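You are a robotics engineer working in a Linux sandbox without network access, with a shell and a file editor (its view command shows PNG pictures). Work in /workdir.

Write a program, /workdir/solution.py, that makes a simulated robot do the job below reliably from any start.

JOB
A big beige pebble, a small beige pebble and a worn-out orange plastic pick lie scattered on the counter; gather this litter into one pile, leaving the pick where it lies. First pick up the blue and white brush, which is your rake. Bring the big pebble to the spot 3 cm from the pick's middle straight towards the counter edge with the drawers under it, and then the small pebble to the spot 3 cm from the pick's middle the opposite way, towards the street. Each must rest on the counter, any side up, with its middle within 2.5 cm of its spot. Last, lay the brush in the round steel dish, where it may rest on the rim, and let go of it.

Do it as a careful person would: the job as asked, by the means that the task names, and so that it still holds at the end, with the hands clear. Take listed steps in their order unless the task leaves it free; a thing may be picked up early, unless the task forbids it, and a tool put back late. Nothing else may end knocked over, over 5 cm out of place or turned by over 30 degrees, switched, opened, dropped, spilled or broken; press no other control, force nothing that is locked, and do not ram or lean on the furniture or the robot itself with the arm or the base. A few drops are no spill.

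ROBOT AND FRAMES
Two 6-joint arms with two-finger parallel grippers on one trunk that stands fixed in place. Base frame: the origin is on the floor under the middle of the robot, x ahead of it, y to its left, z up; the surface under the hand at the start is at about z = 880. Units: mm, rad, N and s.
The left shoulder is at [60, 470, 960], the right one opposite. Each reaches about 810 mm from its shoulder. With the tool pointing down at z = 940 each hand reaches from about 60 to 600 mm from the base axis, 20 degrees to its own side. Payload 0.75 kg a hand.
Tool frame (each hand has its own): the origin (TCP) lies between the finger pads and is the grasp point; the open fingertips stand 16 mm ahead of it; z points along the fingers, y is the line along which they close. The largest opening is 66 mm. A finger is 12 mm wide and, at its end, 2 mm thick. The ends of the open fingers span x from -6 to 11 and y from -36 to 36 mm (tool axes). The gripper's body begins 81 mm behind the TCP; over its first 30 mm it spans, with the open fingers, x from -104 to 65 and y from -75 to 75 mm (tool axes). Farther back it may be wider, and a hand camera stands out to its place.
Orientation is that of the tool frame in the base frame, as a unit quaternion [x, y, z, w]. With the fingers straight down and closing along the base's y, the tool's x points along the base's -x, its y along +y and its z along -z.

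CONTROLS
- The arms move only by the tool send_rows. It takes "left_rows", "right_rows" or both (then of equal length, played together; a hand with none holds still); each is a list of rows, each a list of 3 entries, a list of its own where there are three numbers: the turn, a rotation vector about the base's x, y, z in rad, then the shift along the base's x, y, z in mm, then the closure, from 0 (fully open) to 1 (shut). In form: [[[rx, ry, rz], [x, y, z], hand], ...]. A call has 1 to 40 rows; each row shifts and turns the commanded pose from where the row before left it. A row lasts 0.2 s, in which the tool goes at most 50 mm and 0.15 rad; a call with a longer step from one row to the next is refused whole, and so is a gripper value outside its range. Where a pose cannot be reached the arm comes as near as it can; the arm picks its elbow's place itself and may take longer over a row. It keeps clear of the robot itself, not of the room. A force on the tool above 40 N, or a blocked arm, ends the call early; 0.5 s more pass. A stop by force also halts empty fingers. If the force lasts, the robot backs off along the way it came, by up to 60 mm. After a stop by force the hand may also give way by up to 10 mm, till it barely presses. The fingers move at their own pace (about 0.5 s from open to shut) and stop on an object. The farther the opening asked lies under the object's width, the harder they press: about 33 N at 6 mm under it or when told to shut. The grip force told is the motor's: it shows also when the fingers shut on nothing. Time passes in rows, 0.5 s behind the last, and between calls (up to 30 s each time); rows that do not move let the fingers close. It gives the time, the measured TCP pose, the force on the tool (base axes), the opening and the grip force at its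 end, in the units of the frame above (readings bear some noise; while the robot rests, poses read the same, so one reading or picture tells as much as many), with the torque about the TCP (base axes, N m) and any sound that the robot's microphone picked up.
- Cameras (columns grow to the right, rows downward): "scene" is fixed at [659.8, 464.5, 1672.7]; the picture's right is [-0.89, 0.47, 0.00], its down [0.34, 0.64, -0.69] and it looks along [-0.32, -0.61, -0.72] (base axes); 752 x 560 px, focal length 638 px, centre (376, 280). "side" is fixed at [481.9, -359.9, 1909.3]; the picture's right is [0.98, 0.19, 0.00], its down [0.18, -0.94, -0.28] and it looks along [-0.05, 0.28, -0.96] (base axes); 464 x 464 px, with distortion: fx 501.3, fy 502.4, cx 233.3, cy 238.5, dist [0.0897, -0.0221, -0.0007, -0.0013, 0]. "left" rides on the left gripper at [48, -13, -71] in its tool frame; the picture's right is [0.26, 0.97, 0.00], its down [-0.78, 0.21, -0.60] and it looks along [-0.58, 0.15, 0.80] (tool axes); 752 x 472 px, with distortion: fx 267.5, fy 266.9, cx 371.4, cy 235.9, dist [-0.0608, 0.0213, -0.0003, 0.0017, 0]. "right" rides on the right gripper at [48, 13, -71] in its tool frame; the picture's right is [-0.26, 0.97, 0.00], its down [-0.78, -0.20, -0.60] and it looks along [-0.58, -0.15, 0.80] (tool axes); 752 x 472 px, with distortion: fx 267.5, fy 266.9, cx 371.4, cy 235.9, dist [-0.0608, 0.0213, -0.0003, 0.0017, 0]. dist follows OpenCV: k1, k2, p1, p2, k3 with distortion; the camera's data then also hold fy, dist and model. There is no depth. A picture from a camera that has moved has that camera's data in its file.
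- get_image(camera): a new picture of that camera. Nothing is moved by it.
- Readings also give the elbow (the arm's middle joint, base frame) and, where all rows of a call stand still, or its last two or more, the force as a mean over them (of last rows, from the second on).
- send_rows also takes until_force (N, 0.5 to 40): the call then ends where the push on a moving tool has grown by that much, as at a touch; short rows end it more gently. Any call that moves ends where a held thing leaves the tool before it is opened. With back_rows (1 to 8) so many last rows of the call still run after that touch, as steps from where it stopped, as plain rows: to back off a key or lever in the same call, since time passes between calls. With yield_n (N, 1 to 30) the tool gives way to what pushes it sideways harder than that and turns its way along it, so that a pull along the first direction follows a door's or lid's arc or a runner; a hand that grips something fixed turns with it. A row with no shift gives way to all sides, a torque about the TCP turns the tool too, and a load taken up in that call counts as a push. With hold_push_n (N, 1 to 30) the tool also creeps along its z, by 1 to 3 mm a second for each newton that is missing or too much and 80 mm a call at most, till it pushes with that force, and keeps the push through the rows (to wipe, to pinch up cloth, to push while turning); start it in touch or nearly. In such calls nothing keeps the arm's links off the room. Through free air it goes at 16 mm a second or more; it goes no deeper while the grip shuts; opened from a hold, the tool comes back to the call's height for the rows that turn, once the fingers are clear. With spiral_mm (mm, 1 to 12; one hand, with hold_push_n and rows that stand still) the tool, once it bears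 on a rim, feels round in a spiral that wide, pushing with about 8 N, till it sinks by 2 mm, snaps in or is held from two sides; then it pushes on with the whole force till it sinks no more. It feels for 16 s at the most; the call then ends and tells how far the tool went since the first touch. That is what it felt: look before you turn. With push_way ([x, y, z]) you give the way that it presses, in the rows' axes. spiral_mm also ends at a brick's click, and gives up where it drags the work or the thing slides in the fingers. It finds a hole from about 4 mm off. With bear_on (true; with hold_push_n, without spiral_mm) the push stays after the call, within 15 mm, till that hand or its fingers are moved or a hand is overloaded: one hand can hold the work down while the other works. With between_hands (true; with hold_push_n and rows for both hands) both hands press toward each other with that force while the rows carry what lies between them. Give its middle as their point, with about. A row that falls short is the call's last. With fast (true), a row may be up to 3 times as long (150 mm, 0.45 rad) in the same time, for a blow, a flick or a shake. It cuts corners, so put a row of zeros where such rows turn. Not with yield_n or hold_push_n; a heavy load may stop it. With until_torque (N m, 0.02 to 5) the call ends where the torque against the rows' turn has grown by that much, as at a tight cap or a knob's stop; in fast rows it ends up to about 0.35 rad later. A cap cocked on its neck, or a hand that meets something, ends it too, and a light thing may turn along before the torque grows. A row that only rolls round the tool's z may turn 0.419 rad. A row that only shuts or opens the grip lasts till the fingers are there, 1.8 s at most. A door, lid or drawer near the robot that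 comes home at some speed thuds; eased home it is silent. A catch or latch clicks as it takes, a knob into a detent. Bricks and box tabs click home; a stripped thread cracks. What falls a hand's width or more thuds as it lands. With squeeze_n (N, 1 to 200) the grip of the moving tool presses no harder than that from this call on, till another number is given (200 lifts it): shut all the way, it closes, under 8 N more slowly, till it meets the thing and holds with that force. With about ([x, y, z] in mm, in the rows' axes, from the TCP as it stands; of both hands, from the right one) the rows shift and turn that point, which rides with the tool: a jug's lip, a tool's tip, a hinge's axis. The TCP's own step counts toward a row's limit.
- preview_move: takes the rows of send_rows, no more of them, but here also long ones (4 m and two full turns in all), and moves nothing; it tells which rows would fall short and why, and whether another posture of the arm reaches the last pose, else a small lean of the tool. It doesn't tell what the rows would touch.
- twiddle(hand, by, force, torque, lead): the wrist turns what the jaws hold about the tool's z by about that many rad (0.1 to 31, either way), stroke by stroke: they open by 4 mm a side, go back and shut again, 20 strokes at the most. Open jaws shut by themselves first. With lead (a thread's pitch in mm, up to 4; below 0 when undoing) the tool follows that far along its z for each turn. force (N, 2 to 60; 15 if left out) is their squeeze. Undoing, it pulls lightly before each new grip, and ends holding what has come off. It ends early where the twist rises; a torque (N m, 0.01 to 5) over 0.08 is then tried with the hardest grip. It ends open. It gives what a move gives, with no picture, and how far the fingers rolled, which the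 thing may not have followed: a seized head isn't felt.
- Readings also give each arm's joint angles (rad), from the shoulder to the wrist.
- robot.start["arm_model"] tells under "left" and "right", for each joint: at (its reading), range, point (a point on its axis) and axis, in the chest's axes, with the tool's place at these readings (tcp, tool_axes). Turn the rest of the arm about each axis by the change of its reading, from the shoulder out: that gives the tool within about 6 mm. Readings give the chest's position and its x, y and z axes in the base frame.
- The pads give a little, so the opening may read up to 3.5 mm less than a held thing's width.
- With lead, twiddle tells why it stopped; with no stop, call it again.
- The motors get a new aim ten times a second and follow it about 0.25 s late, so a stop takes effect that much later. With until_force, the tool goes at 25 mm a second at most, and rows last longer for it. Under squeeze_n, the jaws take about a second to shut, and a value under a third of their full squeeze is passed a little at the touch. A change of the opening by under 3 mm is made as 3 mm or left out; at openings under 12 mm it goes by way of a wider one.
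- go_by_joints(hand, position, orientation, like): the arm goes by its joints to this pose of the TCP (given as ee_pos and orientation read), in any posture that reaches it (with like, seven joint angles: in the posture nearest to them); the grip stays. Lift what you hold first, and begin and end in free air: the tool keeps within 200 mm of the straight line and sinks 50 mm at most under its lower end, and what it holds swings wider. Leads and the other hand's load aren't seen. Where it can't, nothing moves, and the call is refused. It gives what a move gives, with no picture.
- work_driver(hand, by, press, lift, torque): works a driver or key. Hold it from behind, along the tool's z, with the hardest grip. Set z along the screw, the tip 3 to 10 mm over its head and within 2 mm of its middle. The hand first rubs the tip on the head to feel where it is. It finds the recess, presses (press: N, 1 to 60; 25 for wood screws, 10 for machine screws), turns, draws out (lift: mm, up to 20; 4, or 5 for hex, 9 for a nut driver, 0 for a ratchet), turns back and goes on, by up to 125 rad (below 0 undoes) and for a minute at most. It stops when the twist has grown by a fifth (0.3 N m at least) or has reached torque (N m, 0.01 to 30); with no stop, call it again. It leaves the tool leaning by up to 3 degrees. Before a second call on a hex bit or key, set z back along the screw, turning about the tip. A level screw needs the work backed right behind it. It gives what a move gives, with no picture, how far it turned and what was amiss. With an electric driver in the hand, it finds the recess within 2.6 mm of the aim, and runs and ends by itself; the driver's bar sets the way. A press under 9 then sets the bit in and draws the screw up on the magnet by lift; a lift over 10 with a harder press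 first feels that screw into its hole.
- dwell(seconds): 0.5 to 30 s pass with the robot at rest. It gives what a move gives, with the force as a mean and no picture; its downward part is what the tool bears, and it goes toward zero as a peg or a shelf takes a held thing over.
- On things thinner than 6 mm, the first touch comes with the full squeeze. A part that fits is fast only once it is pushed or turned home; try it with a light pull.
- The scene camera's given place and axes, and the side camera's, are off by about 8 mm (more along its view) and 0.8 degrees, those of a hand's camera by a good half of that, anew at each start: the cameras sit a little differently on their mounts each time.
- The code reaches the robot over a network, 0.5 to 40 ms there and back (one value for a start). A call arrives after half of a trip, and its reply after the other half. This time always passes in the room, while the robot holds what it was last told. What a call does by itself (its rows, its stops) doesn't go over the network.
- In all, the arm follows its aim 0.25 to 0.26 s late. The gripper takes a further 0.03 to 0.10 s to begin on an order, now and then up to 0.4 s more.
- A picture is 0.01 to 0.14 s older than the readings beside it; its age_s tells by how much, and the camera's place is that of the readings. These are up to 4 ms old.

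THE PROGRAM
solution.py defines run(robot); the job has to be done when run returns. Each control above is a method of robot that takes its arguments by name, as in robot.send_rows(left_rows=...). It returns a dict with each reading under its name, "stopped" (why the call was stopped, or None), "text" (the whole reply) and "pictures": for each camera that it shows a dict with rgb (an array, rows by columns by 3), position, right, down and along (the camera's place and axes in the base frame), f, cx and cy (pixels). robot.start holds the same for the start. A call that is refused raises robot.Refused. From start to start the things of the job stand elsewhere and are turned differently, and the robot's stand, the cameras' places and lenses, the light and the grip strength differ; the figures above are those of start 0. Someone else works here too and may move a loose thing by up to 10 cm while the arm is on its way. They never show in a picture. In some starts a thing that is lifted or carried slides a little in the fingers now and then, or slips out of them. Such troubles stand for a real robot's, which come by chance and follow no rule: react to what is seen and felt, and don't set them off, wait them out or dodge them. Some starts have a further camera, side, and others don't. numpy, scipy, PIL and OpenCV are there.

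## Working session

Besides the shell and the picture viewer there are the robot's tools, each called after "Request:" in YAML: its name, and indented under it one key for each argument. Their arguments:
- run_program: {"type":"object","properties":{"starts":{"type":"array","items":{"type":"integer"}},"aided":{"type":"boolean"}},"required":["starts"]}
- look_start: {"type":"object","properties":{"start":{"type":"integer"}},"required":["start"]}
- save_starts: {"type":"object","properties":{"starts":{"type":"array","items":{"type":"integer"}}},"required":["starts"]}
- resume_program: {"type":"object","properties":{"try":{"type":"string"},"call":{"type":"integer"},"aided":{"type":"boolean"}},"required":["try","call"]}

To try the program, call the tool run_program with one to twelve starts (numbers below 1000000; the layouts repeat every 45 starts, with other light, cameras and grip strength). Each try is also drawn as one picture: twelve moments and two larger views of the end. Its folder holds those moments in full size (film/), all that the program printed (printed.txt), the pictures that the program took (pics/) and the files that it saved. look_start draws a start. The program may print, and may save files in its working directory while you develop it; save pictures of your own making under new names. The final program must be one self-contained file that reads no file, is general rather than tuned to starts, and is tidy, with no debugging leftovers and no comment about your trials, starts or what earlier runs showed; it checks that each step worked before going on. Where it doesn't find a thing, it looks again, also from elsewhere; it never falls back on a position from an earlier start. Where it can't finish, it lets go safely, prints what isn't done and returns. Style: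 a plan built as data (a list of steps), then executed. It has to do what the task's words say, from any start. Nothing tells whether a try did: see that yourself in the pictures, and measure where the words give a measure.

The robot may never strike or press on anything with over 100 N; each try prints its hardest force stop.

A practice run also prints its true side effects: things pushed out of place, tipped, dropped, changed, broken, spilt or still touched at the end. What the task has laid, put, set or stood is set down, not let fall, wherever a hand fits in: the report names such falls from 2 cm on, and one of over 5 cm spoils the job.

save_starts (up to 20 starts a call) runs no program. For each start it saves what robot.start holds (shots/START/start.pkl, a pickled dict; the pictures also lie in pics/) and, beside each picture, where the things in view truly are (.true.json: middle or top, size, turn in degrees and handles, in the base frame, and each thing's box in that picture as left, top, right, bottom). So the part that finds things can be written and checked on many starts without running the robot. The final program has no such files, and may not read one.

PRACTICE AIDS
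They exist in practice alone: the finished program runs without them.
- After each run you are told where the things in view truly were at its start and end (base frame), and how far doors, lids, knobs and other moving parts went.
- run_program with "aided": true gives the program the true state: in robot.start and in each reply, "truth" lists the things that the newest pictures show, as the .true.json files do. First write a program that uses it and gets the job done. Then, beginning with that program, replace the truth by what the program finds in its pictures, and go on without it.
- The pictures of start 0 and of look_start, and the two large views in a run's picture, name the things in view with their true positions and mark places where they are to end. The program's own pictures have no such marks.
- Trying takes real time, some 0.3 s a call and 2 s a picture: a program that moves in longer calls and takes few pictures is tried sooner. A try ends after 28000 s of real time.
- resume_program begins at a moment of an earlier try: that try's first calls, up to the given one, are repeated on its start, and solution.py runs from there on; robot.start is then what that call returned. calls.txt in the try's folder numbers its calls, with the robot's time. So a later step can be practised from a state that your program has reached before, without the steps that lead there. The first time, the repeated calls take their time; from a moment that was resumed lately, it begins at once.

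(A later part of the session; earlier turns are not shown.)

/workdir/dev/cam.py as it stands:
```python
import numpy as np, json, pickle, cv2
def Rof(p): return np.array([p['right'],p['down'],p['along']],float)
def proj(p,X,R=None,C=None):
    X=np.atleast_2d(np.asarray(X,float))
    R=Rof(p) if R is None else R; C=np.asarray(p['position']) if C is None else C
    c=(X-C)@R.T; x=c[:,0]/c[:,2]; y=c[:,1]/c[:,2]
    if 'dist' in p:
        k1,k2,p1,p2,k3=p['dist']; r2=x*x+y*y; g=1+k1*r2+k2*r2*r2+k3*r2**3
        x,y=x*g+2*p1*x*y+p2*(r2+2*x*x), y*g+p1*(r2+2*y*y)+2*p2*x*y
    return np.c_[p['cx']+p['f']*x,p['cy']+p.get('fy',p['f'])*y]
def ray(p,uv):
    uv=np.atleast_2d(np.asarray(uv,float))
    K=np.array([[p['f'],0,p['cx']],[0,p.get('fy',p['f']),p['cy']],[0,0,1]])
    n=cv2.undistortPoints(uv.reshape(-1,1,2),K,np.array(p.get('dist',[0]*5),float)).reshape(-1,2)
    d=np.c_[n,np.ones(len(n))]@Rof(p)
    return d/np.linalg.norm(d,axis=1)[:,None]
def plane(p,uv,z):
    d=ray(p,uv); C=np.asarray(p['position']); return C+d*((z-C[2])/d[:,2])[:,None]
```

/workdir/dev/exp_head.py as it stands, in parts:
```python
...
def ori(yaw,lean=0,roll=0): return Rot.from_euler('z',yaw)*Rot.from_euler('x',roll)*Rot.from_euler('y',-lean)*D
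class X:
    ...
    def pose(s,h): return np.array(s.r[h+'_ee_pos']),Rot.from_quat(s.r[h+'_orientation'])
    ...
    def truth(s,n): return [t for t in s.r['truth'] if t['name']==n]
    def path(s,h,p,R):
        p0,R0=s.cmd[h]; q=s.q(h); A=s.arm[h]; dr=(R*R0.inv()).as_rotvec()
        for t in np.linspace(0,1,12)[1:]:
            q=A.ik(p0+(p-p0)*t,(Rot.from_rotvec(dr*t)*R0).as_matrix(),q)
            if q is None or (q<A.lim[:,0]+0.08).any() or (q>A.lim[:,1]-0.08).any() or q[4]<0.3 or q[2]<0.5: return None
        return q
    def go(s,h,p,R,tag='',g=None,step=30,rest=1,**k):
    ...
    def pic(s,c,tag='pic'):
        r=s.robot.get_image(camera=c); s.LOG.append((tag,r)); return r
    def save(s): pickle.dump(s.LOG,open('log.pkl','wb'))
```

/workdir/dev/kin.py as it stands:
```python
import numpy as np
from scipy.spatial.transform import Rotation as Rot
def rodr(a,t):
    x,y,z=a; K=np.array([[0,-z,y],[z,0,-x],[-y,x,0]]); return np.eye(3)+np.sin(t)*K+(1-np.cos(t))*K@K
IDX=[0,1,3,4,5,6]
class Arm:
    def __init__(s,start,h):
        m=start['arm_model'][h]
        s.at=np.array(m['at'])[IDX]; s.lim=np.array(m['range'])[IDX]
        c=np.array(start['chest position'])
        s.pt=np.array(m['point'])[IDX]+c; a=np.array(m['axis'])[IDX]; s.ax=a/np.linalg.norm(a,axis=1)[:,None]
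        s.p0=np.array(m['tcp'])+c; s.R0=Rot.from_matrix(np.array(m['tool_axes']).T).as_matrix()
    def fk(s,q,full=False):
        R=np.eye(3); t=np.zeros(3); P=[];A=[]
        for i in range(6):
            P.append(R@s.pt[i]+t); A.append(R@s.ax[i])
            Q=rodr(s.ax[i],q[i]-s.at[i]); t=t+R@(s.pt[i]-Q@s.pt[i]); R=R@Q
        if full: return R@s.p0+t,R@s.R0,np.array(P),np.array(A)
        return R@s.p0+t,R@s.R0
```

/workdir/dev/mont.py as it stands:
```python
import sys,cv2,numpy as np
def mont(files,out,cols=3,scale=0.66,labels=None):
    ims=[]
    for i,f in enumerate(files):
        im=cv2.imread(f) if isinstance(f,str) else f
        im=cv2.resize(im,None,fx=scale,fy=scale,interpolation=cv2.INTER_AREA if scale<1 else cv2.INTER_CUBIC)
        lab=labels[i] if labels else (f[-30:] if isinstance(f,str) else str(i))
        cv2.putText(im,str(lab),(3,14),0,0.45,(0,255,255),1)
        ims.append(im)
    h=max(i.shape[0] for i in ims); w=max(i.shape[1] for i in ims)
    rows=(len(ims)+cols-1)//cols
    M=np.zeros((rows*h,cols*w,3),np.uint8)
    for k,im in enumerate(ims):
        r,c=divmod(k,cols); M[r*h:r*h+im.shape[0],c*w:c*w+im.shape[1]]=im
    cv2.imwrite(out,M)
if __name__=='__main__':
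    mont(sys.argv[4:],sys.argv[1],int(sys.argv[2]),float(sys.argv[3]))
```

```bash
cd /workdir; for s in 5 1 9; do grep -v "^left_\|^chest\|right_el\|right_j\|right_or\|^clock" runs/005_start$s/printed.txt | head -22 | cut -c1-220; echo; done;  python3 dev/mont.py view/a.png 3 0.7 $(for s in 5 1 9; do ls runs/005_start$s/pics/*right.png | sed -n '3,5p'; done)
```

```text
left away [ 200.1  326.6 1108.8] err [ 0.1 -3.4  8.8] [-0.5  0.1  0.2] F [5.7, -8.9, 5.6] w 66.0 None 2.8
above [ 300.6 -234.9 1010.5] err [ 0.2 -1.4 -4.4] [-0.7  0.7  0.1] F [8.8, 11.3, 5.2] w 66.0 None 4.5
near [ 298.5 -238.4  929.2] err [-1.9 -4.9  4.3] [ 0.6 -0.3  0.2] F [-0.3, 2.2, 7.9] w 66.0 None 5.8
near2 [ 299.3 -235.3  918.9] err [-2.9 -6.8  2. ] [ 0.  -0.   0.1] F [-5.0, -6.8, 2.2] w 66.0 None 7.1
touch [ 300.4 -229.7  900.3] err [-1.8 -1.2 30.4] [ 0.6 -0.5 -0.2] F [0.2, -2.8, -3.0] w 66.0 stopped in row 10 (right hand): the force on the tool changed by as much as was asked; the commanded pose now lies on the row'
right_ee_pos: [300.4, -229.7, 900.3]
right_wrist_force: [0.2, -2.8, -3.0]
right_moment: [0.59, -0.16, 0.18]
right_width: 66.0
right_gripper_force: 0.0
right joints allow a turn about the tool's z of: [1.745, -4.363]
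stopped in row 10 (right hand): the force on the tool changed by as much as was asked; the commanded pose now lies on the row's line, as far along as the tool got
up [299.7, -230.6, 900.3] [3.6, 1.0, -2.9]
up [299.2, -232.2, 900.6] [-1.1, -2.5, -7.6]
up [298.4, -233.5, 901.0] [1.2, -0.6, -10.6]
shut [ 298.3 -233.1  901.5] err [-0.1  0.4  0.5] [0.1 0.1 0.1] F [0.8, 2.2, -2.6] w 14.2 None 14.1
[{'name': 'board brush', 'centre': [341.0, -234.0, 889.0], 'size': [190.0, 15.0, 17.0], 'yaw': 7.0, 'tilt': 1, 'foot_top_z': [880.0, 897.0], 'handles': [[303.0, -239.0, 885.0]]}]
lift [ 299.6 -233.   979.6] err [ 1.2  0.5 -1.4] [-0.3  0.1  0.2] F [1.5, 0.4, -10.4] w 14.2 None 16.1
[{'name': 'board brush', 'centre': [341.0, -234.0, 967.0], 'size': [190.0, 15.0, 17.0], 'yaw': 7.0, 'tilt': 2, 'foot_top_z': [958.0, 976.0], 'handles': [[303.0, -238.0, 963.0]]}]
pose [ 282.9 -215.6 1002.9] err [ 1.5  3.4 -0.7] [-0.1 -0.  -0.4] F [1.4, 3.0, -8.8] w 14.2 None 17.2
[{'name': 'board brush', 'centre': [321.0, -214.0, 984.0], 'size': [190.0, 15.0, 17.0], 'yaw': 6.0, 'tilt': 15, 'foot_top_z': [958.0, 1009.0], 'handles': [[283.0, -218.0, 986.0]]}]
pose [ 327.5 -218.2  994.3] err [-0.6  3.3  7.1] [ 0.1 -1.   0.2] F [-9.7, -10.9, -6.2] w 14.2 None 19.0

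left away [ 201.7  328.2 1107.7] err [ 1.7 -1.8  7.7] [-0.6  0.  -0.1] F [6.9, -8.4, 6.3] w 66.1 None 2.8
above [ 362.9 -276.4 1021.2] err [-1.4 -0.5  6.3] [-0.3 -0.7  0.2] F [0.6, -0.5, 4.7] w 66.1 None 5.5
near [ 362.7 -276.   932.5] err [-1.6 -0.1  7.6] [-0.5 -0.6  0.1] F [2.5, 1.9, 8.0] w 66.1 None 6.8
near2 [ 363.9 -275.   923.3] err [-2.   0.7  6.4] [-0.6 -0.7  0.3] F [1.3, 3.9, 7.9] w 66.1 None 8.2
touch [ 364.1 -275.2  899.5] err [-1.8  0.5 29.6] [-0.6 -1.2 -0.1] F [-0.2, 1.4, 2.7] w 65.3 stopped in row 11 (right hand): the force on the tool changed by as much as was asked; the commanded pose now lies on the row's
right_ee_pos: [364.1, -275.2, 899.5]
right_wrist_force: [-0.2, 1.4, 2.7]
right_moment: [0.31, -0.34, 0.21]
right_width: 65.3
right_gripper_force: 0.1
right joints allow a turn about the tool's z of: [0.873, -5.061]
stopped in row 11 (right hand): the force on the tool changed by as much as was asked; the commanded pose now lies on the row's line, as far along as the tool got
up [363.8, -275.4, 899.8] [-2.4, -2.2, -4.6]
up [362.8, -275.9, 900.1] [-2.0, -2.6, -5.4]
up [362.0, -276.8, 901.1] [-4.9, -4.2, -8.3]
shut [ 362.2 -276.5  901.8] err [0.2 0.3 0.7] [0.2 0.1 0.1] F [0.3, 1.3, 0.9] w 14.0 None 15.4
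[{'name': 'board brush', 'centre': [379.0, -313.0, 889.0], 'size': [190.0, 15.0, 17.0], 'yaw': -61.0, 'tilt': 1, 'foot_top_z': [880.0, 897.0], 'handles': [[361.0, -280.0, 885.0]]}]
lift [ 364.1 -275.1  976.9] err [ 2.1  1.7 -4.2] [-0.3  0.5  0.2] F [-0.4, 0.3, -9.9] w 14.0 None 17.4
[{'name': 'board brush', 'centre': [381.0, -311.0, 963.0], 'size': [190.0, 15.0, 17.0], 'yaw': -60.0, 'tilt': 2, 'foot_top_z': [952.0, 974.0], 'handles': [[362.0, -278.0, 960.0]]}]
pose [ 259.8  -88.8 1004. ] err [ 2.5 -0.5  6.9] [ 0.1 -1.  -0.3] F [-4.2, -16.1, -4.4] w 14.0 None 19.7
[{'name': 'board brush', 'centre': [274.0, -126.0, 986.0], 'size': [190.0, 15.0, 17.0], 'yaw': -75.0, 'tilt': 19, 'foot_top_z': [961.0, 1011.0], 'handles': [[265.0, -89.0, 988.0]]}]
pose [ 332.1 -217.3  987.7] err [4.  4.2 0.5] [ 0.5  1.1 -0.6] F [11.5, 14.2, 3.5] w 14.0 None 22.1

left away [ 202.1  329.4 1106.4] err [ 2.1 -0.6  6.4] [-0.5 -0.2  0.1] F [5.5, -7.6, 6.2] w 66.1 None 2.6
above [ 399.5 -255.9 1015.2] err [-3.5 -1.3  0.3] [-0.3  1.6  0.5] F [-16.3, -4.4, -5.8] w 66.1 None 6.7
near [ 401.3 -255.3  931.2] err [-1.7 -0.7  6.3] [-0.1  1.1  0.5] F [3.7, 1.3, 6.6] w 66.1 None 8.0
near2 [ 403.5 -254.6  922.9] err [-1.1 -0.7  6. ] [-0.   1.1  0.5] F [3.0, 0.7, 6.6] w 66.1 None 9.3
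touch [ 403.6 -255.5  895.3] err [-1.  -1.6 25.4] [0.3 1.3 0.2] F [-1.3, 0.2, -0.7] w 65.8 stopped in row 12 (right hand): the force on the tool changed by as much as was asked; the commanded pose now lies on the row's l
right_ee_pos: [403.6, -255.5, 895.3]
right_wrist_force: [-1.3, 0.2, -0.7]
right_moment: [0.09, -0.35, -0.22]
right_width: 65.8
right_gripper_force: 0.1
right joints allow a turn about the tool's z of: [4.887, -1.222]
stopped in row 12 (right hand): the force on the tool changed by as much as was asked; the commanded pose now lies on the row's line, as far along as the tool got
up [400.0, -257.3, 895.3] [-9.6, -3.5, -5.3]
up [399.2, -257.3, 896.1] [-8.3, -2.2, -6.6]
up [399.4, -257.1, 897.8] [-6.2, -1.9, -7.6]
shut [ 399.8 -256.9  898.3] err [0.4 0.2 0.5] [ 0.1 -0.1 -0. ] F [-3.6, -0.7, 0.0] w 14.2 None 16.8
[{'name': 'board brush', 'centre': [390.0, -217.0, 889.0], 'size': [190.0, 15.0, 17.0], 'yaw': 109.0, 'tilt': 4, 'foot_top_z': [880.0, 898.0], 'handles': [[402.0, -253.0, 885.0]]}]
lift [ 401.5 -255.8  973.1] err [ 2.1  1.3 -4.7] [-0.2  0.6  0.2] F [-1.7, -0.6, -10.6] w 14.2 None 18.8
[{'name': 'board brush', 'centre': [391.0, -216.0, 964.0], 'size': [190.0, 15.0, 17.0], 'yaw': 109.0, 'tilt': 2, 'foot_top_z': [955.0, 974.0], 'handles': [[403.0, -252.0, 961.0]]}]
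pose [ 410.9 -400.  1005.5] err [2.4 2.9 9.2] [ 0.4 -1.2  0.6] F [-17.2, -0.5, -7.5] w 14.2 None 20.6
[{'name': 'board brush', 'centre': [400.0, -362.0, 986.0], 'size': [190.0, 15.0, 17.0], 'yaw': 104.0, 'tilt': 19, 'foot_top_z': [957.0, 1016.0], 'handles': [[409.0, -399.0, 990.0]]}]
pose [ 366.4 -391.6 1024.4] err [6.9 2.8 4.5] [1.4 0.5 0.2] F [15.7, 1.7, 6.3] w 14.2 None 22.5
```

View /workdir/view/a.png

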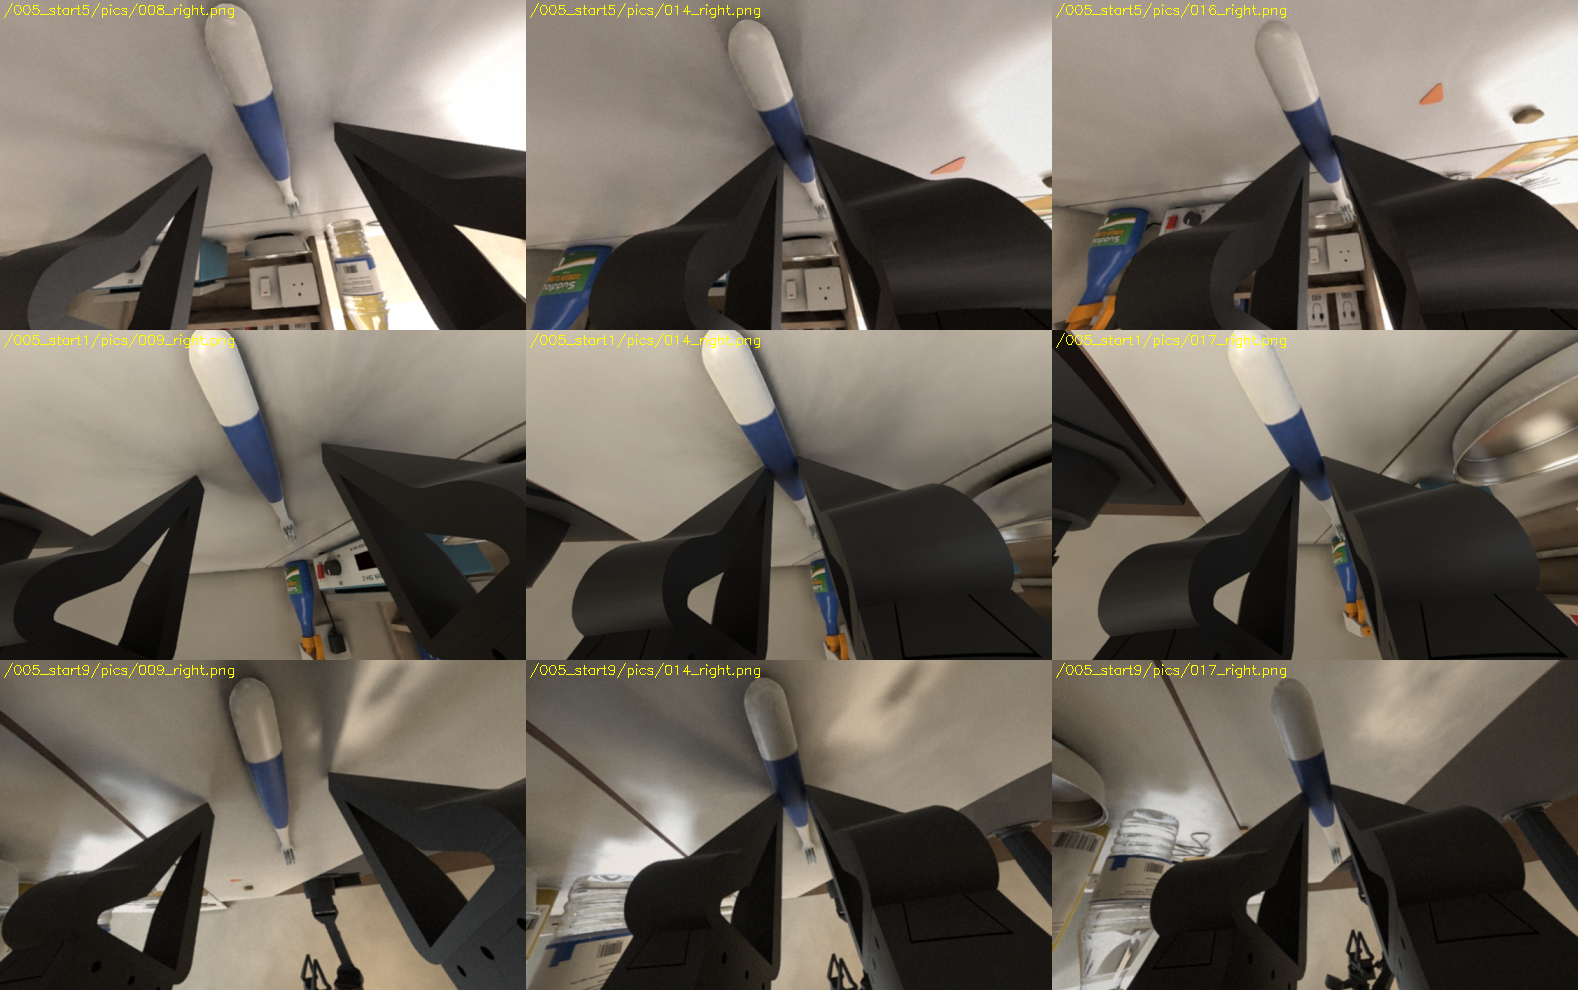

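```bash
cd /workdir; cat > dev/an1.py <<'E'
import sys; sys.path.insert(0,'dev')
from kin import *; import pickle
np.set_printoptions(suppress=True,precision=1,linewidth=200)
def load(run):
    L=pickle.load(open(f'runs/{run}/log.pkl','rb')); A=Arm(L[0][1],'right'); S=[]
    for tag,r in L:
        if tag in('pose','lift','shut'):
            b=[t for t in r['truth'] if t['name']=='board brush']
            if b: S.append((np.array(r['right_joint angles'])[IDX],b[0],r))
    return A,S
if __name__=='__main__':
  for run in sys.argv[1:]:
    A,S=load(run)
    for q,b,r in S[::2]:
        p,R=A.fk(q); h=np.array(b['handles'][0]); c=np.array(b['centre'])
        d=R.T@(c-h)
        print(np.degrees(q).round(),'h',R.T@(h-p),'hw',h-p-R@[0,0,12],'ang',np.degrees([np.arctan2(d[2],-d[0]),np.arctan2(d[1],np.hypot(d[0],d[2]))]),r['right_width'],np.array(r['right_ee_pos'])-r['cmd'][1])
    print()
E
python3 dev/an1.py 005_start5 005_start9
```

```text
[ 56.  -4. 131. -31.  42.  72.] h [ 3.3 -5.8 16.9] hw [-0.4 -6.  -5.8] ang [19.1  2.3] 14.2 [-0.1  0.4  0.5]
[ 52. -13. 117.  -7.  60.  53.] h [ 4.5 -4.8 16.1] hw [-3.  -4.2 -5.8] ang [19.   2.4] 14.2 [ 1.5  3.4 -0.7]
[ 74.  14.  90. -16.  90. 144.] h [ 0.5 -0.3 16.9] hw [ 0.5 -1.2 -4.7] ang [18.2 -0. ] 13.9 [1.3 0.4 8. ]
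[72. 23. 76. -9. 88. 75.] h [ 4.  -5.8 15.1] hw [-3.8 -6.1 -2.7] ang [21.   1.4] 13.9 [ 1.8  6.5 -5.6]
[ 58. -13. 127.  -3.  44. -21.] h [12.5 -1.7 14.6] hw [  0.7 -11.2  -6.3] ang [24.3  0.5] 13.9 [3.6 5.1 1.1]
[ 41. -40. 131.  -5.  74. -40.] h [11.4 -0.5 14.5] hw [ -0.2 -10.9  -4.1] ang [24.7  1.6] 13.9 [-0.8  2.8  9.1]
[ 64.  27.  72.   8.  62. -32.] h [15.4 -1.2 13.6] hw [  2.2 -13.9  -6.7] ang [28.8  0.8] 13.9 [-1.   2.9  3.4]
[ 37. -30. 138.  10.  53. -59.] h [16.6 -0.1  9.9] hw [  0.5 -16.4  -3.3] ang [36.4 -0.2] 13.2 [3.3 6.  8.3]
[ 52. -21. 126. -18.  69.  41.] h [20.6 -4.2  7.1] hw [-19.2  -9.7  -0.2] ang [37.7 -0.2] 12.5 [3.5 7.2 8.2]
[ 67. -11. 117. -22.  70. 123.] h [18.4 -1.1  3.6] hw [-14.8  13.6   2.6] ang [37.7 -1.4] 12.0 [-0.1  5.8  2.5]
[ 70.  24.  78. -23.  90. 119.] h [19.8 -2.6  4.9] hw [-16.3  13.4  -2. ] ang [37.  -0.8] 12.0 [-0.4  8.2 -4.9]
[ 65.  30.  57.  -8. 104. 129.] h [19.4 -1.   2.6] hw [-9.3 18.8  5. ] ang [39.5 -1.9] 12.0 [-2.2  4.2  3.8]
[ 41.  30.  66.  -4. 107. 141.] h [21.1  0.2  0.5] hw [ 5.8 23.1  3.1] ang [37.8 -0.1] 12.0 [-1.5  3.9  8.2]
[ 61.  54.  18.  -8. 117. 105.] h [20.3 -2.9  2.1] hw [-16.4  14.4   6.6] ang [39.7 -0.4] 12.0 [3.7 3.  5.2]
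[ 66.  42.  40. -15. 104.  74.] h [24.7 -4.5 -0.5] hw [-26.9   2.3   7.4] ang [39.4 -0.3] 11.5 [-2.1  4.5  5.6]
[ 32. -20. 122.  -2.  63.   3.] h [30.2 -2.5 -2.2] hw [-27.6 -18.1   6. ] ang [39.3  0.3] 11.5 [1.  5.  7.4]
[ 25. -16. 125.  -1.  56.  22.] h [33.8 -2.6 -7.3] hw [-37.1  -6.1  10.3] ang [39.1  0.5] 10.8 [-0.9  5.9  6.5]
[ 37.  31.  62.  23.  91. -48.] h [36.5 -0.7 -9.3] hw [  1.9 -40.9  10.3] ang [38.1  0.5] 10.8 [2.9 3.  3.6]
[  12.    3.  103.   14.   80. -146.] h [34.8 -0.5 -8.2] hw [ 34.1 -17.7  11.9] ang [36.8  0.9] 10.6 [-3.4  3.8 -1.2]
[ -8.  -7. 111.  17.  93. -97.] h [34.7 -1.6 -9.7] hw [  4.1 -39.9   8.3] ang [37.1  1.3] 10.6 [-4.2  6.3  6.7]
[ 23.   2. 100.   6.  68. -65.] h [36.7 -0.4 -8.5] hw [ -4.7 -39.5  13.9] ang [38.5  0. ] 10.6 [-3.5  4.5  5.6]
[ 25. -17. 126.  19.  47.  -2.] h [38.  -1.3 -7.3] hw [-39.2 -16.8   2. ] ang [34.6 -0. ] 10.3 [0.4 7.3 5.7]
[ 48.  56.  16.  20.  95. -44.] h [ 47.1  -0.9 -10.5] hw [  7.3 -51.7   1.6] ang [34.4  1.5] 9.8 [ 2.5  3.4 -0. ]
[ 49.   4. 103.  15.  50.   5.] h [47.7 -3.1 -9.2] hw [-37.2 -36.6   1.5] ang [29.1  0.2] 9.6 [ 1.5  6.6 -5.6]

[  19.   17.  104.   29.   65. -103.] h [ 3.5 -4.1 13.2] hw [ 4.6 -1.1 -2.8] ang [20.2 -0.8] 14.2 [0.4 0.2 0.5]
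[  5.  10.  90.  12.  94. -95.] h [ 2.8 -1.7 15.8] hw [ 1.  -1.7 -4.6] ang [20.3  1.9] 14.2 [2.4 2.9 9.2]
[ -3. -31. 128.   8.  74. -86.] h [ 0.9 -1.  15.9] hw [ 1.5 -0.5 -3.8] ang [19.9 -1. ] 14.2 [ 5.7  3.2 10.4]
[ 53.  24.  74.   1.  63. -47.] h [ 5.3 -0.5 14.7] hw [ 2.  -4.3 -3.8] ang [20.5 -0.2] 14.2 [1.3 2.1 4.7]
[ 64.  40.  44.  10.  86. -34.] h [ 3.7  0.8 13.6] hw [-0.4 -3.3 -2.5] ang [20.7  1.6] 14.2 [5.3 0.2 3.9]
[ 38. -44. 138. -14.  68. -17.] h [ 5.2  5.8 16.8] hw [-5.3 -1.2 -7.4] ang [21.1  1.1] 13.9 [ 7.   3.8 11.6]
[ 30.   3. 103.  14.  60. -51.] h [ 3.   0.  14.6] hw [-0.4 -2.  -3.5] ang [20.4 -0.2] 13.9 [ 2.4 -0.4  8.5]
[  43.   23.   69.   13.   80. -115.] h [ 5.  -1.6 12.9] hw [ 5.2 -0.3 -1.3] ang [22.8  0.9] 13.9 [ 5.2  1.3 -6.7]
[ 73.  23.  73. -19.  84.  34.] h [11.7  1.3 16.1] hw [-8.1 -7.1 -6.2] ang [28.5  3.8] 13.9 [4.6 0.3 5.3]
[ 52.  41.  39. -17. 114.  84.] h [ 9.9 -1.6 17. ] hw [-8.5  2.5 -6.8] ang [30.2  3.9] 13.9 [2.1 1.8 5.9]
[ 49.  26.  70. -17.  85. 128.] h [ 8.5 -3.  15.8] hw [-3.8  6.6 -6.2] ang [31.2  0.9] 13.9 [0.9 2.5 4.7]
[ 76.  17.  82. -19.  91. 127.] h [11.  -5.  16.5] hw [-9.   3.7 -8.5] ang [30.5  0.7] 13.9 [ 4.5  5.  -1.5]
[ 67.  13.  92. -13.  93. 158.] h [ 7.9 -5.8 16.4] hw [-5.4  5.6 -7.5] ang [29.7  1.1] 13.9 [4.5 2.8 0.4]
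[ 52.  22.  80. -22.  91. 145.] h [ 8.9 -5.1 17.9] hw [-3.5  5.8 -9.8] ang [29.6  1. ] 13.9 [ 3.4  4.5 -3.2]
[ 75.  19.  80. -14.  84.  58.] h [12.6  0.5 15.1] hw [-11.2  -4.1  -5.2] ang [30.8  1.8] 13.9 [ 5.3 -6.2 -3.2]
[ 46.   1. 108.  -5.  51.  57.] h [ 8.8 -0.7 14.5] hw [-7.8  1.3 -4.8] ang [29.8  1.7] 13.9 [ 4.9 -5.7  0.8]
[ 71.   9.  92. -11.  69.  83.] h [12.1 -1.7 14.7] hw [-11.3   0.6  -5.4] ang [33.   1.3] 13.9 [  3.9 -10.1   6.4]
[  8. -25. 129.   8.  55. -36.] h [ 7.4  0.3 14.7] hw [-4.4 -3.9 -5.2] ang [29.2  1.7] 13.9 [ 5.4 -6.2  7.3]
[   1.    2.  113.   25.   74. -101.] h [ 6.1 -3.9 13. ] hw [ 3.9 -4.9 -3.8] ang [27.4  1. ] 13.9 [ 3.5 -6.1  3.1]
[ 47. -11. 118.  -7.  55. -39.] h [ 8.5  2.3 15.3] hw [-1.  -7.7 -5.2] ang [29.   1.1] 13.9 [  3.  -10.8   3.4]
[ -2. -11. 120.  18.  67. -41.] h [ 6.3  0.6 13.5] hw [-5.4 -2.2 -2.7] ang [29.   1.9] 13.9 [ 5.4 -6.   3.7]
[ 67.  26.  77. -17.  57.  16.] h [11.8  0.1 14.4] hw [-4.8 -8.9 -6.7] ang [31.4  1.1] 13.9 [  3.8 -10.5   4. ]
[45. 27. 64. 11. 84. -5.] h [ 9.5  1.3 12. ] hw [-7.1 -6.4 -0.8] ang [30.7  3.5] 13.9 [ 3.7 -8.4  3.6]
[56. 40. 58.  2. 60.  0.] h [10.1 -0.3 13.5] hw [-4.9 -7.2 -5.3] ang [28.6  1.5] 13.9 [  5.1  -6.6 -18.5]
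```

```bash
cd /workdir; python3 - <<'E'
import sys; sys.path.insert(0,'dev')
from an1 import *
import cv2
from mont import mont
ims=[];labs=[]
for run in ['005_start5','005_start1','005_start9']:
    A,S=load(run)
    print(run)
    print(' '.join('%.0f:%.0f/%.0f/%d'%(r['clock'],(A.fk(q)[1].T@(np.array(b['handles'][0])-A.fk(q)[0]))[0],np.degrees(np.arctan2(*(lambda d:(d[2],-d[0]))(A.fk(q)[1].T@(np.array(b['centre'])-b['handles'][0])))),b['foot_top_z'][0]-880) for q,b,r in S))
    print([ (r['clock'],r['stopped']) for q,b,r in S if r['stopped']], set(r['right_gripper_force'] for q,b,r in S))
    L=pickle.load(open(f'runs/{run}/log.pkl','rb'))
    P=[r['pictures']['right']['rgb'] for t,r in L if t=='pic' and 'right' in r['pictures']][3:]
    for i,p in enumerate(P[:16:2]): ims.append(p[:330,280:480,::-1].copy()); labs.append(i)
    for t,r in L:
        if t=='pose':
            ex=[l for l in r['text'].split('\n') if not l.startswith(('left','right_','chest','clock','right joints'))]
            if ex: print(r['clock'],ex)
mont(ims,'view/a.png',8,1.0,labs)
E
```

```text
005_start5
14:3/19/0 16:4/20/78 17:4/19/78 19:2/19/67 21:0/18/66 24:4/20/46 25:4/21/32 28:9/25/73 30:12/24/31 32:11/25/71 34:11/25/85 36:10/25/54 39:15/29/27 42:13/32/50 44:17/36/24 47:17/37/27 50:21/38/38 52:21/39/60 54:18/38/41 56:19/37/23 58:20/37/29 59:18/38/51 61:19/39/55 63:20/39/39 65:21/38/30 66:21/38/34 69:20/40/20 71:24/40/15 73:25/39/37 75:28/39/13 77:30/39/50 80:29/39/35 83:34/39/17 85:34/39/57 87:36/38/37 90:33/37/16 92:35/37/29 95:38/39/31 98:35/37/68 100:35/38/28 102:37/38/47 106:39/40/9 108:38/35/56 111:42/36/50 113:47/34/58 115:47/30/-2 117:48/29/64
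[] {32.9, 33.9, 32.5, 32.8, 33.3, 33.1, 32.7, 32.6, 32.4, 33.0, 33.4, 33.2, 32.1}
005_start1
15:5/21/0 17:6/21/72 20:3/20/81 22:7/22/49 24:3/21/60 27:8/22/38 28:7/24/24 31:11/23/75 33:14/26/28 36:12/26/66 37:12/26/78 39:10/26/50 42:14/25/32 45:14/29/45 47:14/31/31 50:15/32/32 52:15/31/39 55:10/32/65 57:9/31/46 59:8/31/27 61:9/34/30 62:8/33/53 64:9/33/57 65:9/33/38 67:10/33/32 69:13/35/34 72:14/35/20 74:19/36/12 76:17/35/37 78:17/35/9 80:20/34/48 83:19/36/32 86:22/36/12 88:21/35/57 90:23/34/38 93:20/32/15 95:21/32/24 98:26/35/28 101:21/33/69 103:22/34/25 105:25/33/43 108:27/36/9 111:24/31/55 114:27/32/45 116:29/30/60 118:27/27/-2 120:26/26/60
[] {32.9, 33.1, 32.4, 32.7, 33.3, 33.0, 33.2, 33.4, 33.7, 32.8, 32.6, 33.5, 33.8}
115.7 ['right hand out of reach, approached as far as the arm can: row 7 (row 7: the arm is stretched; short by 9.0 mm and 0.052 rad)']
005_start9
17:3/20/0 19:3/21/75 21:3/20/77 22:3/22/85 25:1/20/78 28:5/21/60 30:5/21/53 32:2/20/50 35:4/21/67 38:5/22/38 40:5/21/77 41:3/21/87 44:3/20/65 46:6/25/41 49:5/23/64 52:5/27/42 54:12/28/33 57:14/28/44 59:10/30/64 61:12/31/49 63:8/31/26 65:11/30/34 66:11/31/59 68:10/30/60 70:8/30/43 72:9/32/32 73:9/30/41 76:9/31/23 78:13/31/21 80:11/30/40 82:9/30/25 84:11/30/57 87:12/33/33 90:10/32/19 92:7/29/70 94:7/28/47 97:6/27/26 99:10/31/32 102:8/29/36 105:5/29/76 107:6/29/31 109:7/28/48 112:12/31/18 115:8/31/58 118:9/31/43 120:8/28/67 122:10/29/-2
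[] {30.8, 30.6, 30.1, 30.4, 30.2, 29.2, 29.3, 29.6, 29.5, 29.9, 30.0, 29.8, 30.3, 29.7, 30.5}
75.7 ['right hand out of reach, approached as far as the arm can: row 8 (row 8: the arm is stretched; short by 10.0 mm and 0.052 rad)']
```

View /workdir/view/a.png

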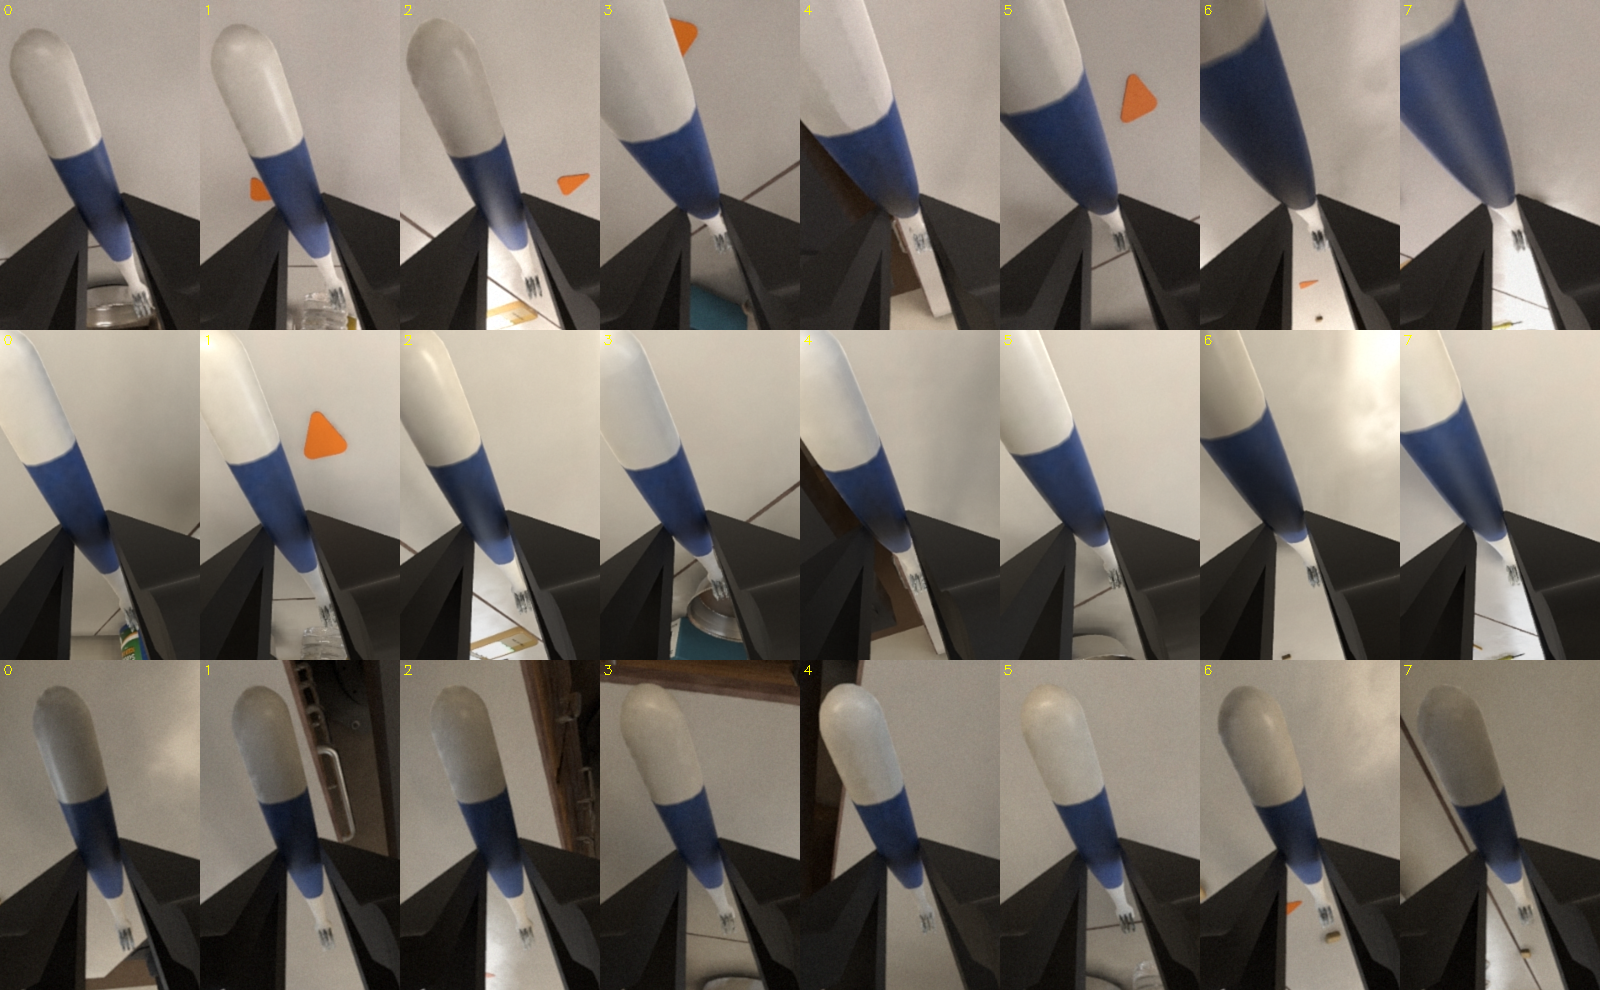

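```bash
cd /workdir; cat > dev/exp3.py <<'E'
def run(robot):
    import io,contextlib
    x=X(robot); H='right'; out=[]
    with contextlib.redirect_stdout(io.StringIO()):
      x.go('left',[200,330,1100],D,'left away')
      G=np.array([0,0,11.])
      for (s_tail,sq) in [(42,200),(57,200),(42,14),(57,14),(30,200)]:
        b=x.truth('board brush')[0]; c=np.array(b['centre']); yaw=np.radians(b['yaw']); u=np.array([np.cos(yaw),np.sin(yaw),0])
        R=ori(yaw,0.45)
        grip=c-u*(95-s_tail); grip[2]=885
        p=grip-R.apply(G)
        x.go(H,p+[0,0,70],R,'above',g=0.3); 
        x.go(H,p+[0,0,30],R,'near')
        e=x.pose(H)[0]-x.cmd[H][0]
        p=p-[e[0],e[1],0]
        x.go(H,p+[0,0,22],R,'near2',step=4)
        r=x.go(H,p+[0,0,-25],R,'touch',step=3,rest=0,until_force=7)
        zt=x.pose(H)[0][2]; x.cmd[H][0][2]=zt
        x.go(H,x.cmd[H][0]+[0,0,4],R,'up',step=2)
        x.go(H,*x.cmd[H],'shut',g=1,rest=3,squeeze_n=sq)
        p0=x.cmd[H][0].copy()
        home=p0+[0,0,50]
        def meas(tag):
            b=x.truth('board brush')[0]; p,Q=x.pose(H); h=np.array(b['handles'][0]); d=Q.inv().apply(np.array(b['centre'])-h); hh=Q.inv().apply(h-p)
            out.append('%s %.0f x%.0f z%.0f a%.0f w%.1f |'%(tag,x.r['clock'],hh[0],hh[2],np.degrees(np.arctan2(d[2],-d[0])),x.r['right_width']))
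        out.append('\n== %s %s zt %.1f f %.1f\n'%(s_tail,sq,zt,x.r['right_gripper_force']))
        x.go(H,home,R,'lift',step=10); meas('lift'); x.pic(H)
        x.r=robot.dwell(seconds=10); meas('dwell')
        for k in range(4):
            sg=(-1)**k
            x.go(H,home+[sg*40,120,15],ori(yaw+sg*0.7,0.25,0.2*sg),'a')
            x.go(H,home,R,'b'); meas('mv')
        x.pic(H)
        x.go(H,p0+[0,0,12],R,'down',step=8); x.go(H,p0+[0,0,-8],R,'down',step=3,rest=0,until_force=7); x.cmd[H][0][2]=x.pose(H)[0][2]
        x.go(H,*x.cmd[H],'open',g=0.3,rest=2)
        x.go(H,p0+[0,0,60],R,'up')
    print(''.join(out))
    x.save()
E
cat dev/exp_head.py dev/exp3.py > solution.py
python3 - <<'E'
import sys; sys.path.insert(0,'dev')
from cam import *; from mont import mont
ims=[];labs=[]
for s in range(0,45):
    d=pickle.load(open(f'shots/{s}/start.pkl','rb'))
    for c in ['scene','side','left','right']:
        p=d['pictures'][c]
        for t in json.load(open(f'shots/{s}/pics/000_{c}.true.json'))['things']:
            if t['name']=='pebble' and 'box' in t and t['size'][0]<19:
                b=t['box']; u,v=(b[0]+b[2])//2,(b[1]+b[3])//2
                im=cv2.getRectSubPix(p['rgb'],(44,44),(u,v))[:,:,::-1].copy(); ims.append(im); labs.append(f'{s}{c[:2]}')
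mont(ims,'view/b.png',16,2.2,labs)
E
```

```text
(no output)
```

Request:
run_program:
  starts: [5,1]
  aided: true

```text
start 5: the program ran to its end; ended at 231 s after 111 calls; force stops 0; side effects: board brush lies in screw dish, not on its rim; picture: runs/006_start5/film.png
truly, at the start (base frame, mm): board brush middle [340.0, -230.0, 888.0], turned 5.0 degrees; pebble middle [417.0, 0.0, 885.0], turned 80.0 degrees; repair counter middle [636.0, 126.0, 441.0], turned -90.0 degrees; pebble middle [354.0, 83.0, 884.0], turned -100.0 degrees; steel parts dish middle [668.0, -264.0, 901.0], turned -79.0 degrees; orange opening pick middle [363.0, -125.0, 880.0], turned -90.0 degrees; yellowed printed case middle [574.0, 104.0, 885.0], turned -91.0 degrees; lid middle [605.0, -128.0, 1090.0], turned 180.0 degrees; tool drawer middle [417.0, -63.0, 761.0], slid to 0.0 (shut 0.0, open 340.0); cleaning alcohol bottle middle [605.0, -128.0, 986.0], turned 180.0 degrees; white usb cable middle [623.0, 0.0, 885.0]; heater temperature dial middle [546.0, -510.0, 917.0], turned to 0.0 degrees (shut -135.0, open 135.0); silver foil battery middle [625.0, 199.0, 885.0], turned -109.0 degrees; lid middle [700.0, -122.0, 1070.0], turned 180.0 degrees; heater switch middle [550.0, -558.0, 918.0], turned to -9.0 degrees (shut -9.0, open 9.0); screen heater middle [625.0, -485.0, 926.0], turned -90.0 degrees
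truly, at the end (base frame, mm): board brush middle [358.0, -252.0, 888.0], turned 5.0 degrees; pebble middle [417.0, 0.0, 885.0], turned 80.0 degrees; repair counter middle [636.0, 126.0, 441.0], turned -90.0 degrees; pebble middle [354.0, 83.0, 884.0], turned -100.0 degrees; steel parts dish middle [668.0, -264.0, 901.0], turned -79.0 degrees; orange opening pick middle [363.0, -125.0, 880.0], turned -90.0 degrees; tool drawer middle [417.0, -63.0, 761.0], slid to 0.0 (shut 0.0, open 340.0); ticket drawer middle [415.0, -515.0, 752.0], slid to 0.0 (shut 0.0, open 340.0); cleaning alcohol bottle middle [605.0, -128.0, 986.0], turned 180.0 degrees; heater temperature dial middle [546.0, -510.0, 917.0], turned to 0.0 degrees (shut -135.0, open 135.0); lid middle [605.0, -128.0, 1090.0], turned 180.0 degrees; heater switch middle [550.0, -558.0, 918.0], turned to -9.0 degrees (shut -9.0, open 9.0); screen heater middle [625.0, -485.0, 926.0], turned -90.0 degrees; battery drawer middle [416.0, -63.0, 618.0], slid to 0.0 (shut 0.0, open 340.0); white usb cable middle [623.0, 0.0, 885.0]; contact cleaner can middle [700.0, -122.0, 977.0], turned 180.0 degrees
truly, parts that move: tool drawer slides from 0 (shut) to 340 (open) mm: 0 at the start, 0 to 0 on the way, 0 at the end; heater temperature dial turns from -135 (shut) to 135 (open) degrees: 0 at the start, 0 to 0 on the way, 0 at the end; heater switch turns from -9 (shut) to 9 (open) degrees: -9 at the start, -9 to -9 on the way, -9 at the end; screen cleaner trigger turns from 0 (shut) to 20 (open) degrees: -0 at the start, -0 to -0 on the way, -0 at the end; ticket drawer slides from 0 (shut) to 340 (open) mm: 0 at the start, 0 to 0 on the way, 0 at the end; battery drawer slides from 0 (shut) to 340 (open) mm: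 0 at the start, 0 to 0 on the way, 0 at the end

== 42 200 zt 900.0 f 32.5
lift 14 x-12 z24 a19 w13.7 |dwell 25 x-12 z24 a19 w13.7 |mv 29 x-12 z25 a19 w13.7 |mv 33 x-12 z24 a19 w13.7 |mv 38 x-11 z24 a19 w13.7 |mv 42 x-12 z25 a19 w13.7 |
== 57 200 zt 900.1 f 33.0
lift 59 x2 z17 a21 w14.2 |dwell 70 x2 z17 a19 w14.2 |mv 74 x2 z17 a21 w14.2 |mv 78 x4 z16 a22 w13.9 |mv 82 x4 z17 a23 w13.9 |mv 86 x5 z16 a25 w13.9 |
== 42 14 zt 899.9 f 13.0
lift 105 x-12 z24 a20 w14.2 |dwell 116 x-13 z25 a19 w14.2 |mv 120 x-12 z24 a21 w14.2 |mv 124 x-12 z26 a28 w14.2 |mv 128 x-11 z27 a27 w14.2 |mv 133 x-9 z29 a39 w14.2 |
== 57 14 zt 899.9 f 11.4
lift 151 x2 z17 a19 w14.4 |dwell 162 x1 z17 a19 w14.4 |mv 166 x2 z17 a20 w14.4 |mv 170 x3 z17 a24 w14.4 |mv 174 x4 z18 a22 w14.4 |mv 178 x4 z18 a22 w14.4 |
== 30 200 zt 899.5 f 33.4
lift 196 x-23 z29 a19 w13.2 |dwell 206 x-22 z29 a20 w13.2 |mv 211 x-22 z29 a20 w13.2 |mv 215 x-24 z32 a24 w13.2 |mv 219 x-24 z32 a23 w13.2 |mv 224 x-24 z33 a25 w13.2 |

start 1: the program ran to its end; ended at 231 s after 111 calls; force stops 0; side effects: board brush lies in screw dish, not on its rim; picture: runs/006_start1/film.png
truly, at the start (base frame, mm): board brush middle [383.0, -311.0, 888.0], turned -62.0 degrees; pebble middle [263.0, 137.0, 885.0], turned -48.0 degrees; repair counter middle [636.0, 126.0, 441.0], turned -90.0 degrees; pebble middle [419.0, 61.0, 884.0], turned -178.0 degrees; steel parts dish middle [576.0, -262.0, 901.0], turned 98.0 degrees; orange opening pick middle [314.0, -63.0, 880.0], turned -90.0 degrees; lid middle [605.0, -128.0, 1090.0], turned 180.0 degrees; cleaning alcohol bottle middle [605.0, -128.0, 986.0], turned 180.0 degrees; tool drawer middle [417.0, -63.0, 761.0], slid to 0.0 (shut 0.0, open 340.0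); yellowed printed case middle [574.0, 104.0, 885.0], turned -91.0 degrees; heater temperature dial middle [546.0, -510.0, 917.0], turned to 0.0 degrees (shut -135.0, open 135.0); screen heater middle [625.0, -485.0, 926.0], turned -90.0 degrees; lid middle [700.0, -122.0, 1070.0], turned 180.0 degrees; heater switch middle [550.0, -558.0, 918.0], turned to -9.0 degrees (shut -9.0, open 9.0); white usb cable middle [623.0, 0.0, 885.0]; contact cleaner can middle [700.0, -122.0, 977.0], turned 180.0 degrees
truly, at the end (base frame, mm): board brush middle [369.0, -302.0, 888.0], turned -66.0 degrees; pebble middle [263.0, 137.0, 885.0], turned -48.0 degrees; repair counter middle [636.0, 126.0, 441.0], turned -90.0 degrees; pebble middle [419.0, 61.0, 884.0], turned -178.0 degrees; steel parts dish middle [589.0, -256.0, 901.0], turned 84.0 degrees; orange opening pick middle [314.0, -63.0, 880.0], turned -90.0 degrees; tool drawer middle [417.0, -63.0, 761.0], slid to 0.0 (shut 0.0, open 340.0); cleaning alcohol bottle middle [605.0, -128.0, 986.0], turned 180.0 degrees; lid middle [605.0, -128.0, 1090.0], turned 180.0 degrees; heater temperature dial middle [546.0, -510.0, 917.0], turned to 0.0 degrees (shut -135.0, open 135.0); screen heater middle [625.0, -485.0, 926.0], turned -90.0 degrees; heater switch middle [550.0, -558.0, 918.0], turned to -9.0 degrees (shut -9.0, open 9.0); white usb cable middle [623.0, 0.0, 885.0]; contact cleaner can middle [700.0, -122.0, 977.0], turned 180.0 degrees; battery drawer middle [416.0, -63.0, 618.0], slid to 0.0 (shut 0.0, open 340.0); lid middle [700.0, -122.0, 1070.0], turned 180.0 degrees
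truly, parts that move: tool drawer slides from 0 (shut) to 340 (open) mm: 0 at the start, 0 to 0 on the way, 0 at the end; heater temperature dial turns from -135 (shut) to 135 (open) degrees: 0 at the start, 0 to 0 on the way, 0 at the end; heater switch turns from -9 (shut) to 9 (open) degrees: -9 at the start, -9 to -9 on the way, -9 at the end; screen cleaner trigger turns from 0 (shut) to 20 (open) degrees: -0 at the start, -0 to -0 on the way, -0 at the end; hutch socket switch turns from -8 (shut) to 8 (open) degrees: -8 at the start, -8 to -8 on the way, -8 at the end; battery drawer slides from 0 (shut) to 340 (open) mm: 0 at the start, 0 to 0 on the way, 0 at the end

== 42 200 zt 899.4 f 32.8
lift 15 x-11 z22 a21 w13.9 |dwell 26 x-12 z23 a21 w13.7 |mv 30 x-11 z23 a22 w13.7 |mv 34 x-10 z23 a25 w13.7 |mv 38 x-11 z24 a24 w13.7 |mv 42 x-11 z24 a24 w13.7 |
== 57 200 zt 899.0 f 31.9
lift 60 x3 z16 a21 w14.0 |dwell 70 x3 z16 a20 w14.0 |mv 74 x3 z16 a20 w14.0 |mv 79 x3 z15 a22 w14.0 |mv 83 x4 z15 a20 w14.0 |mv 87 x3 z16 a20 w14.0 |
== 42 14 zt 899.6 f 12.3
lift 106 x-8 z23 a21 w14.0 |dwell 116 x-8 z23 a21 w14.0 |mv 120 x-8 z23 a20 w14.0 |mv 125 x-8 z24 a23 w14.0 |mv 129 x-7 z24 a26 w14.0 |mv 133 x-7 z24 a28 w14.0 |
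== 57 14 zt 899.6 f 11.1
lift 152 x5 z16 a24 w14.6 |dwell 162 x5 z16 a24 w14.6 |mv 166 x6 z16 a23 w14.4 |mv 171 x7 z15 a31 w14.4 |mv 175 x9 z14 a34 w14.4 |mv 179 x12 z14 a40 w14.2 |
== 30 200 zt 899.2 f 33.2
lift 197 x-21 z29 a20 w13.3 |dwell 207 x-21 z28 a21 w13.3 |mv 212 x-20 z29 a22 w13.3 |mv 216 x-20 z29 a21 w13.3 |mv 220 x-20 z28 a22 w13.3 |mv 224 x-20 z28 a22 w13.3 |
```

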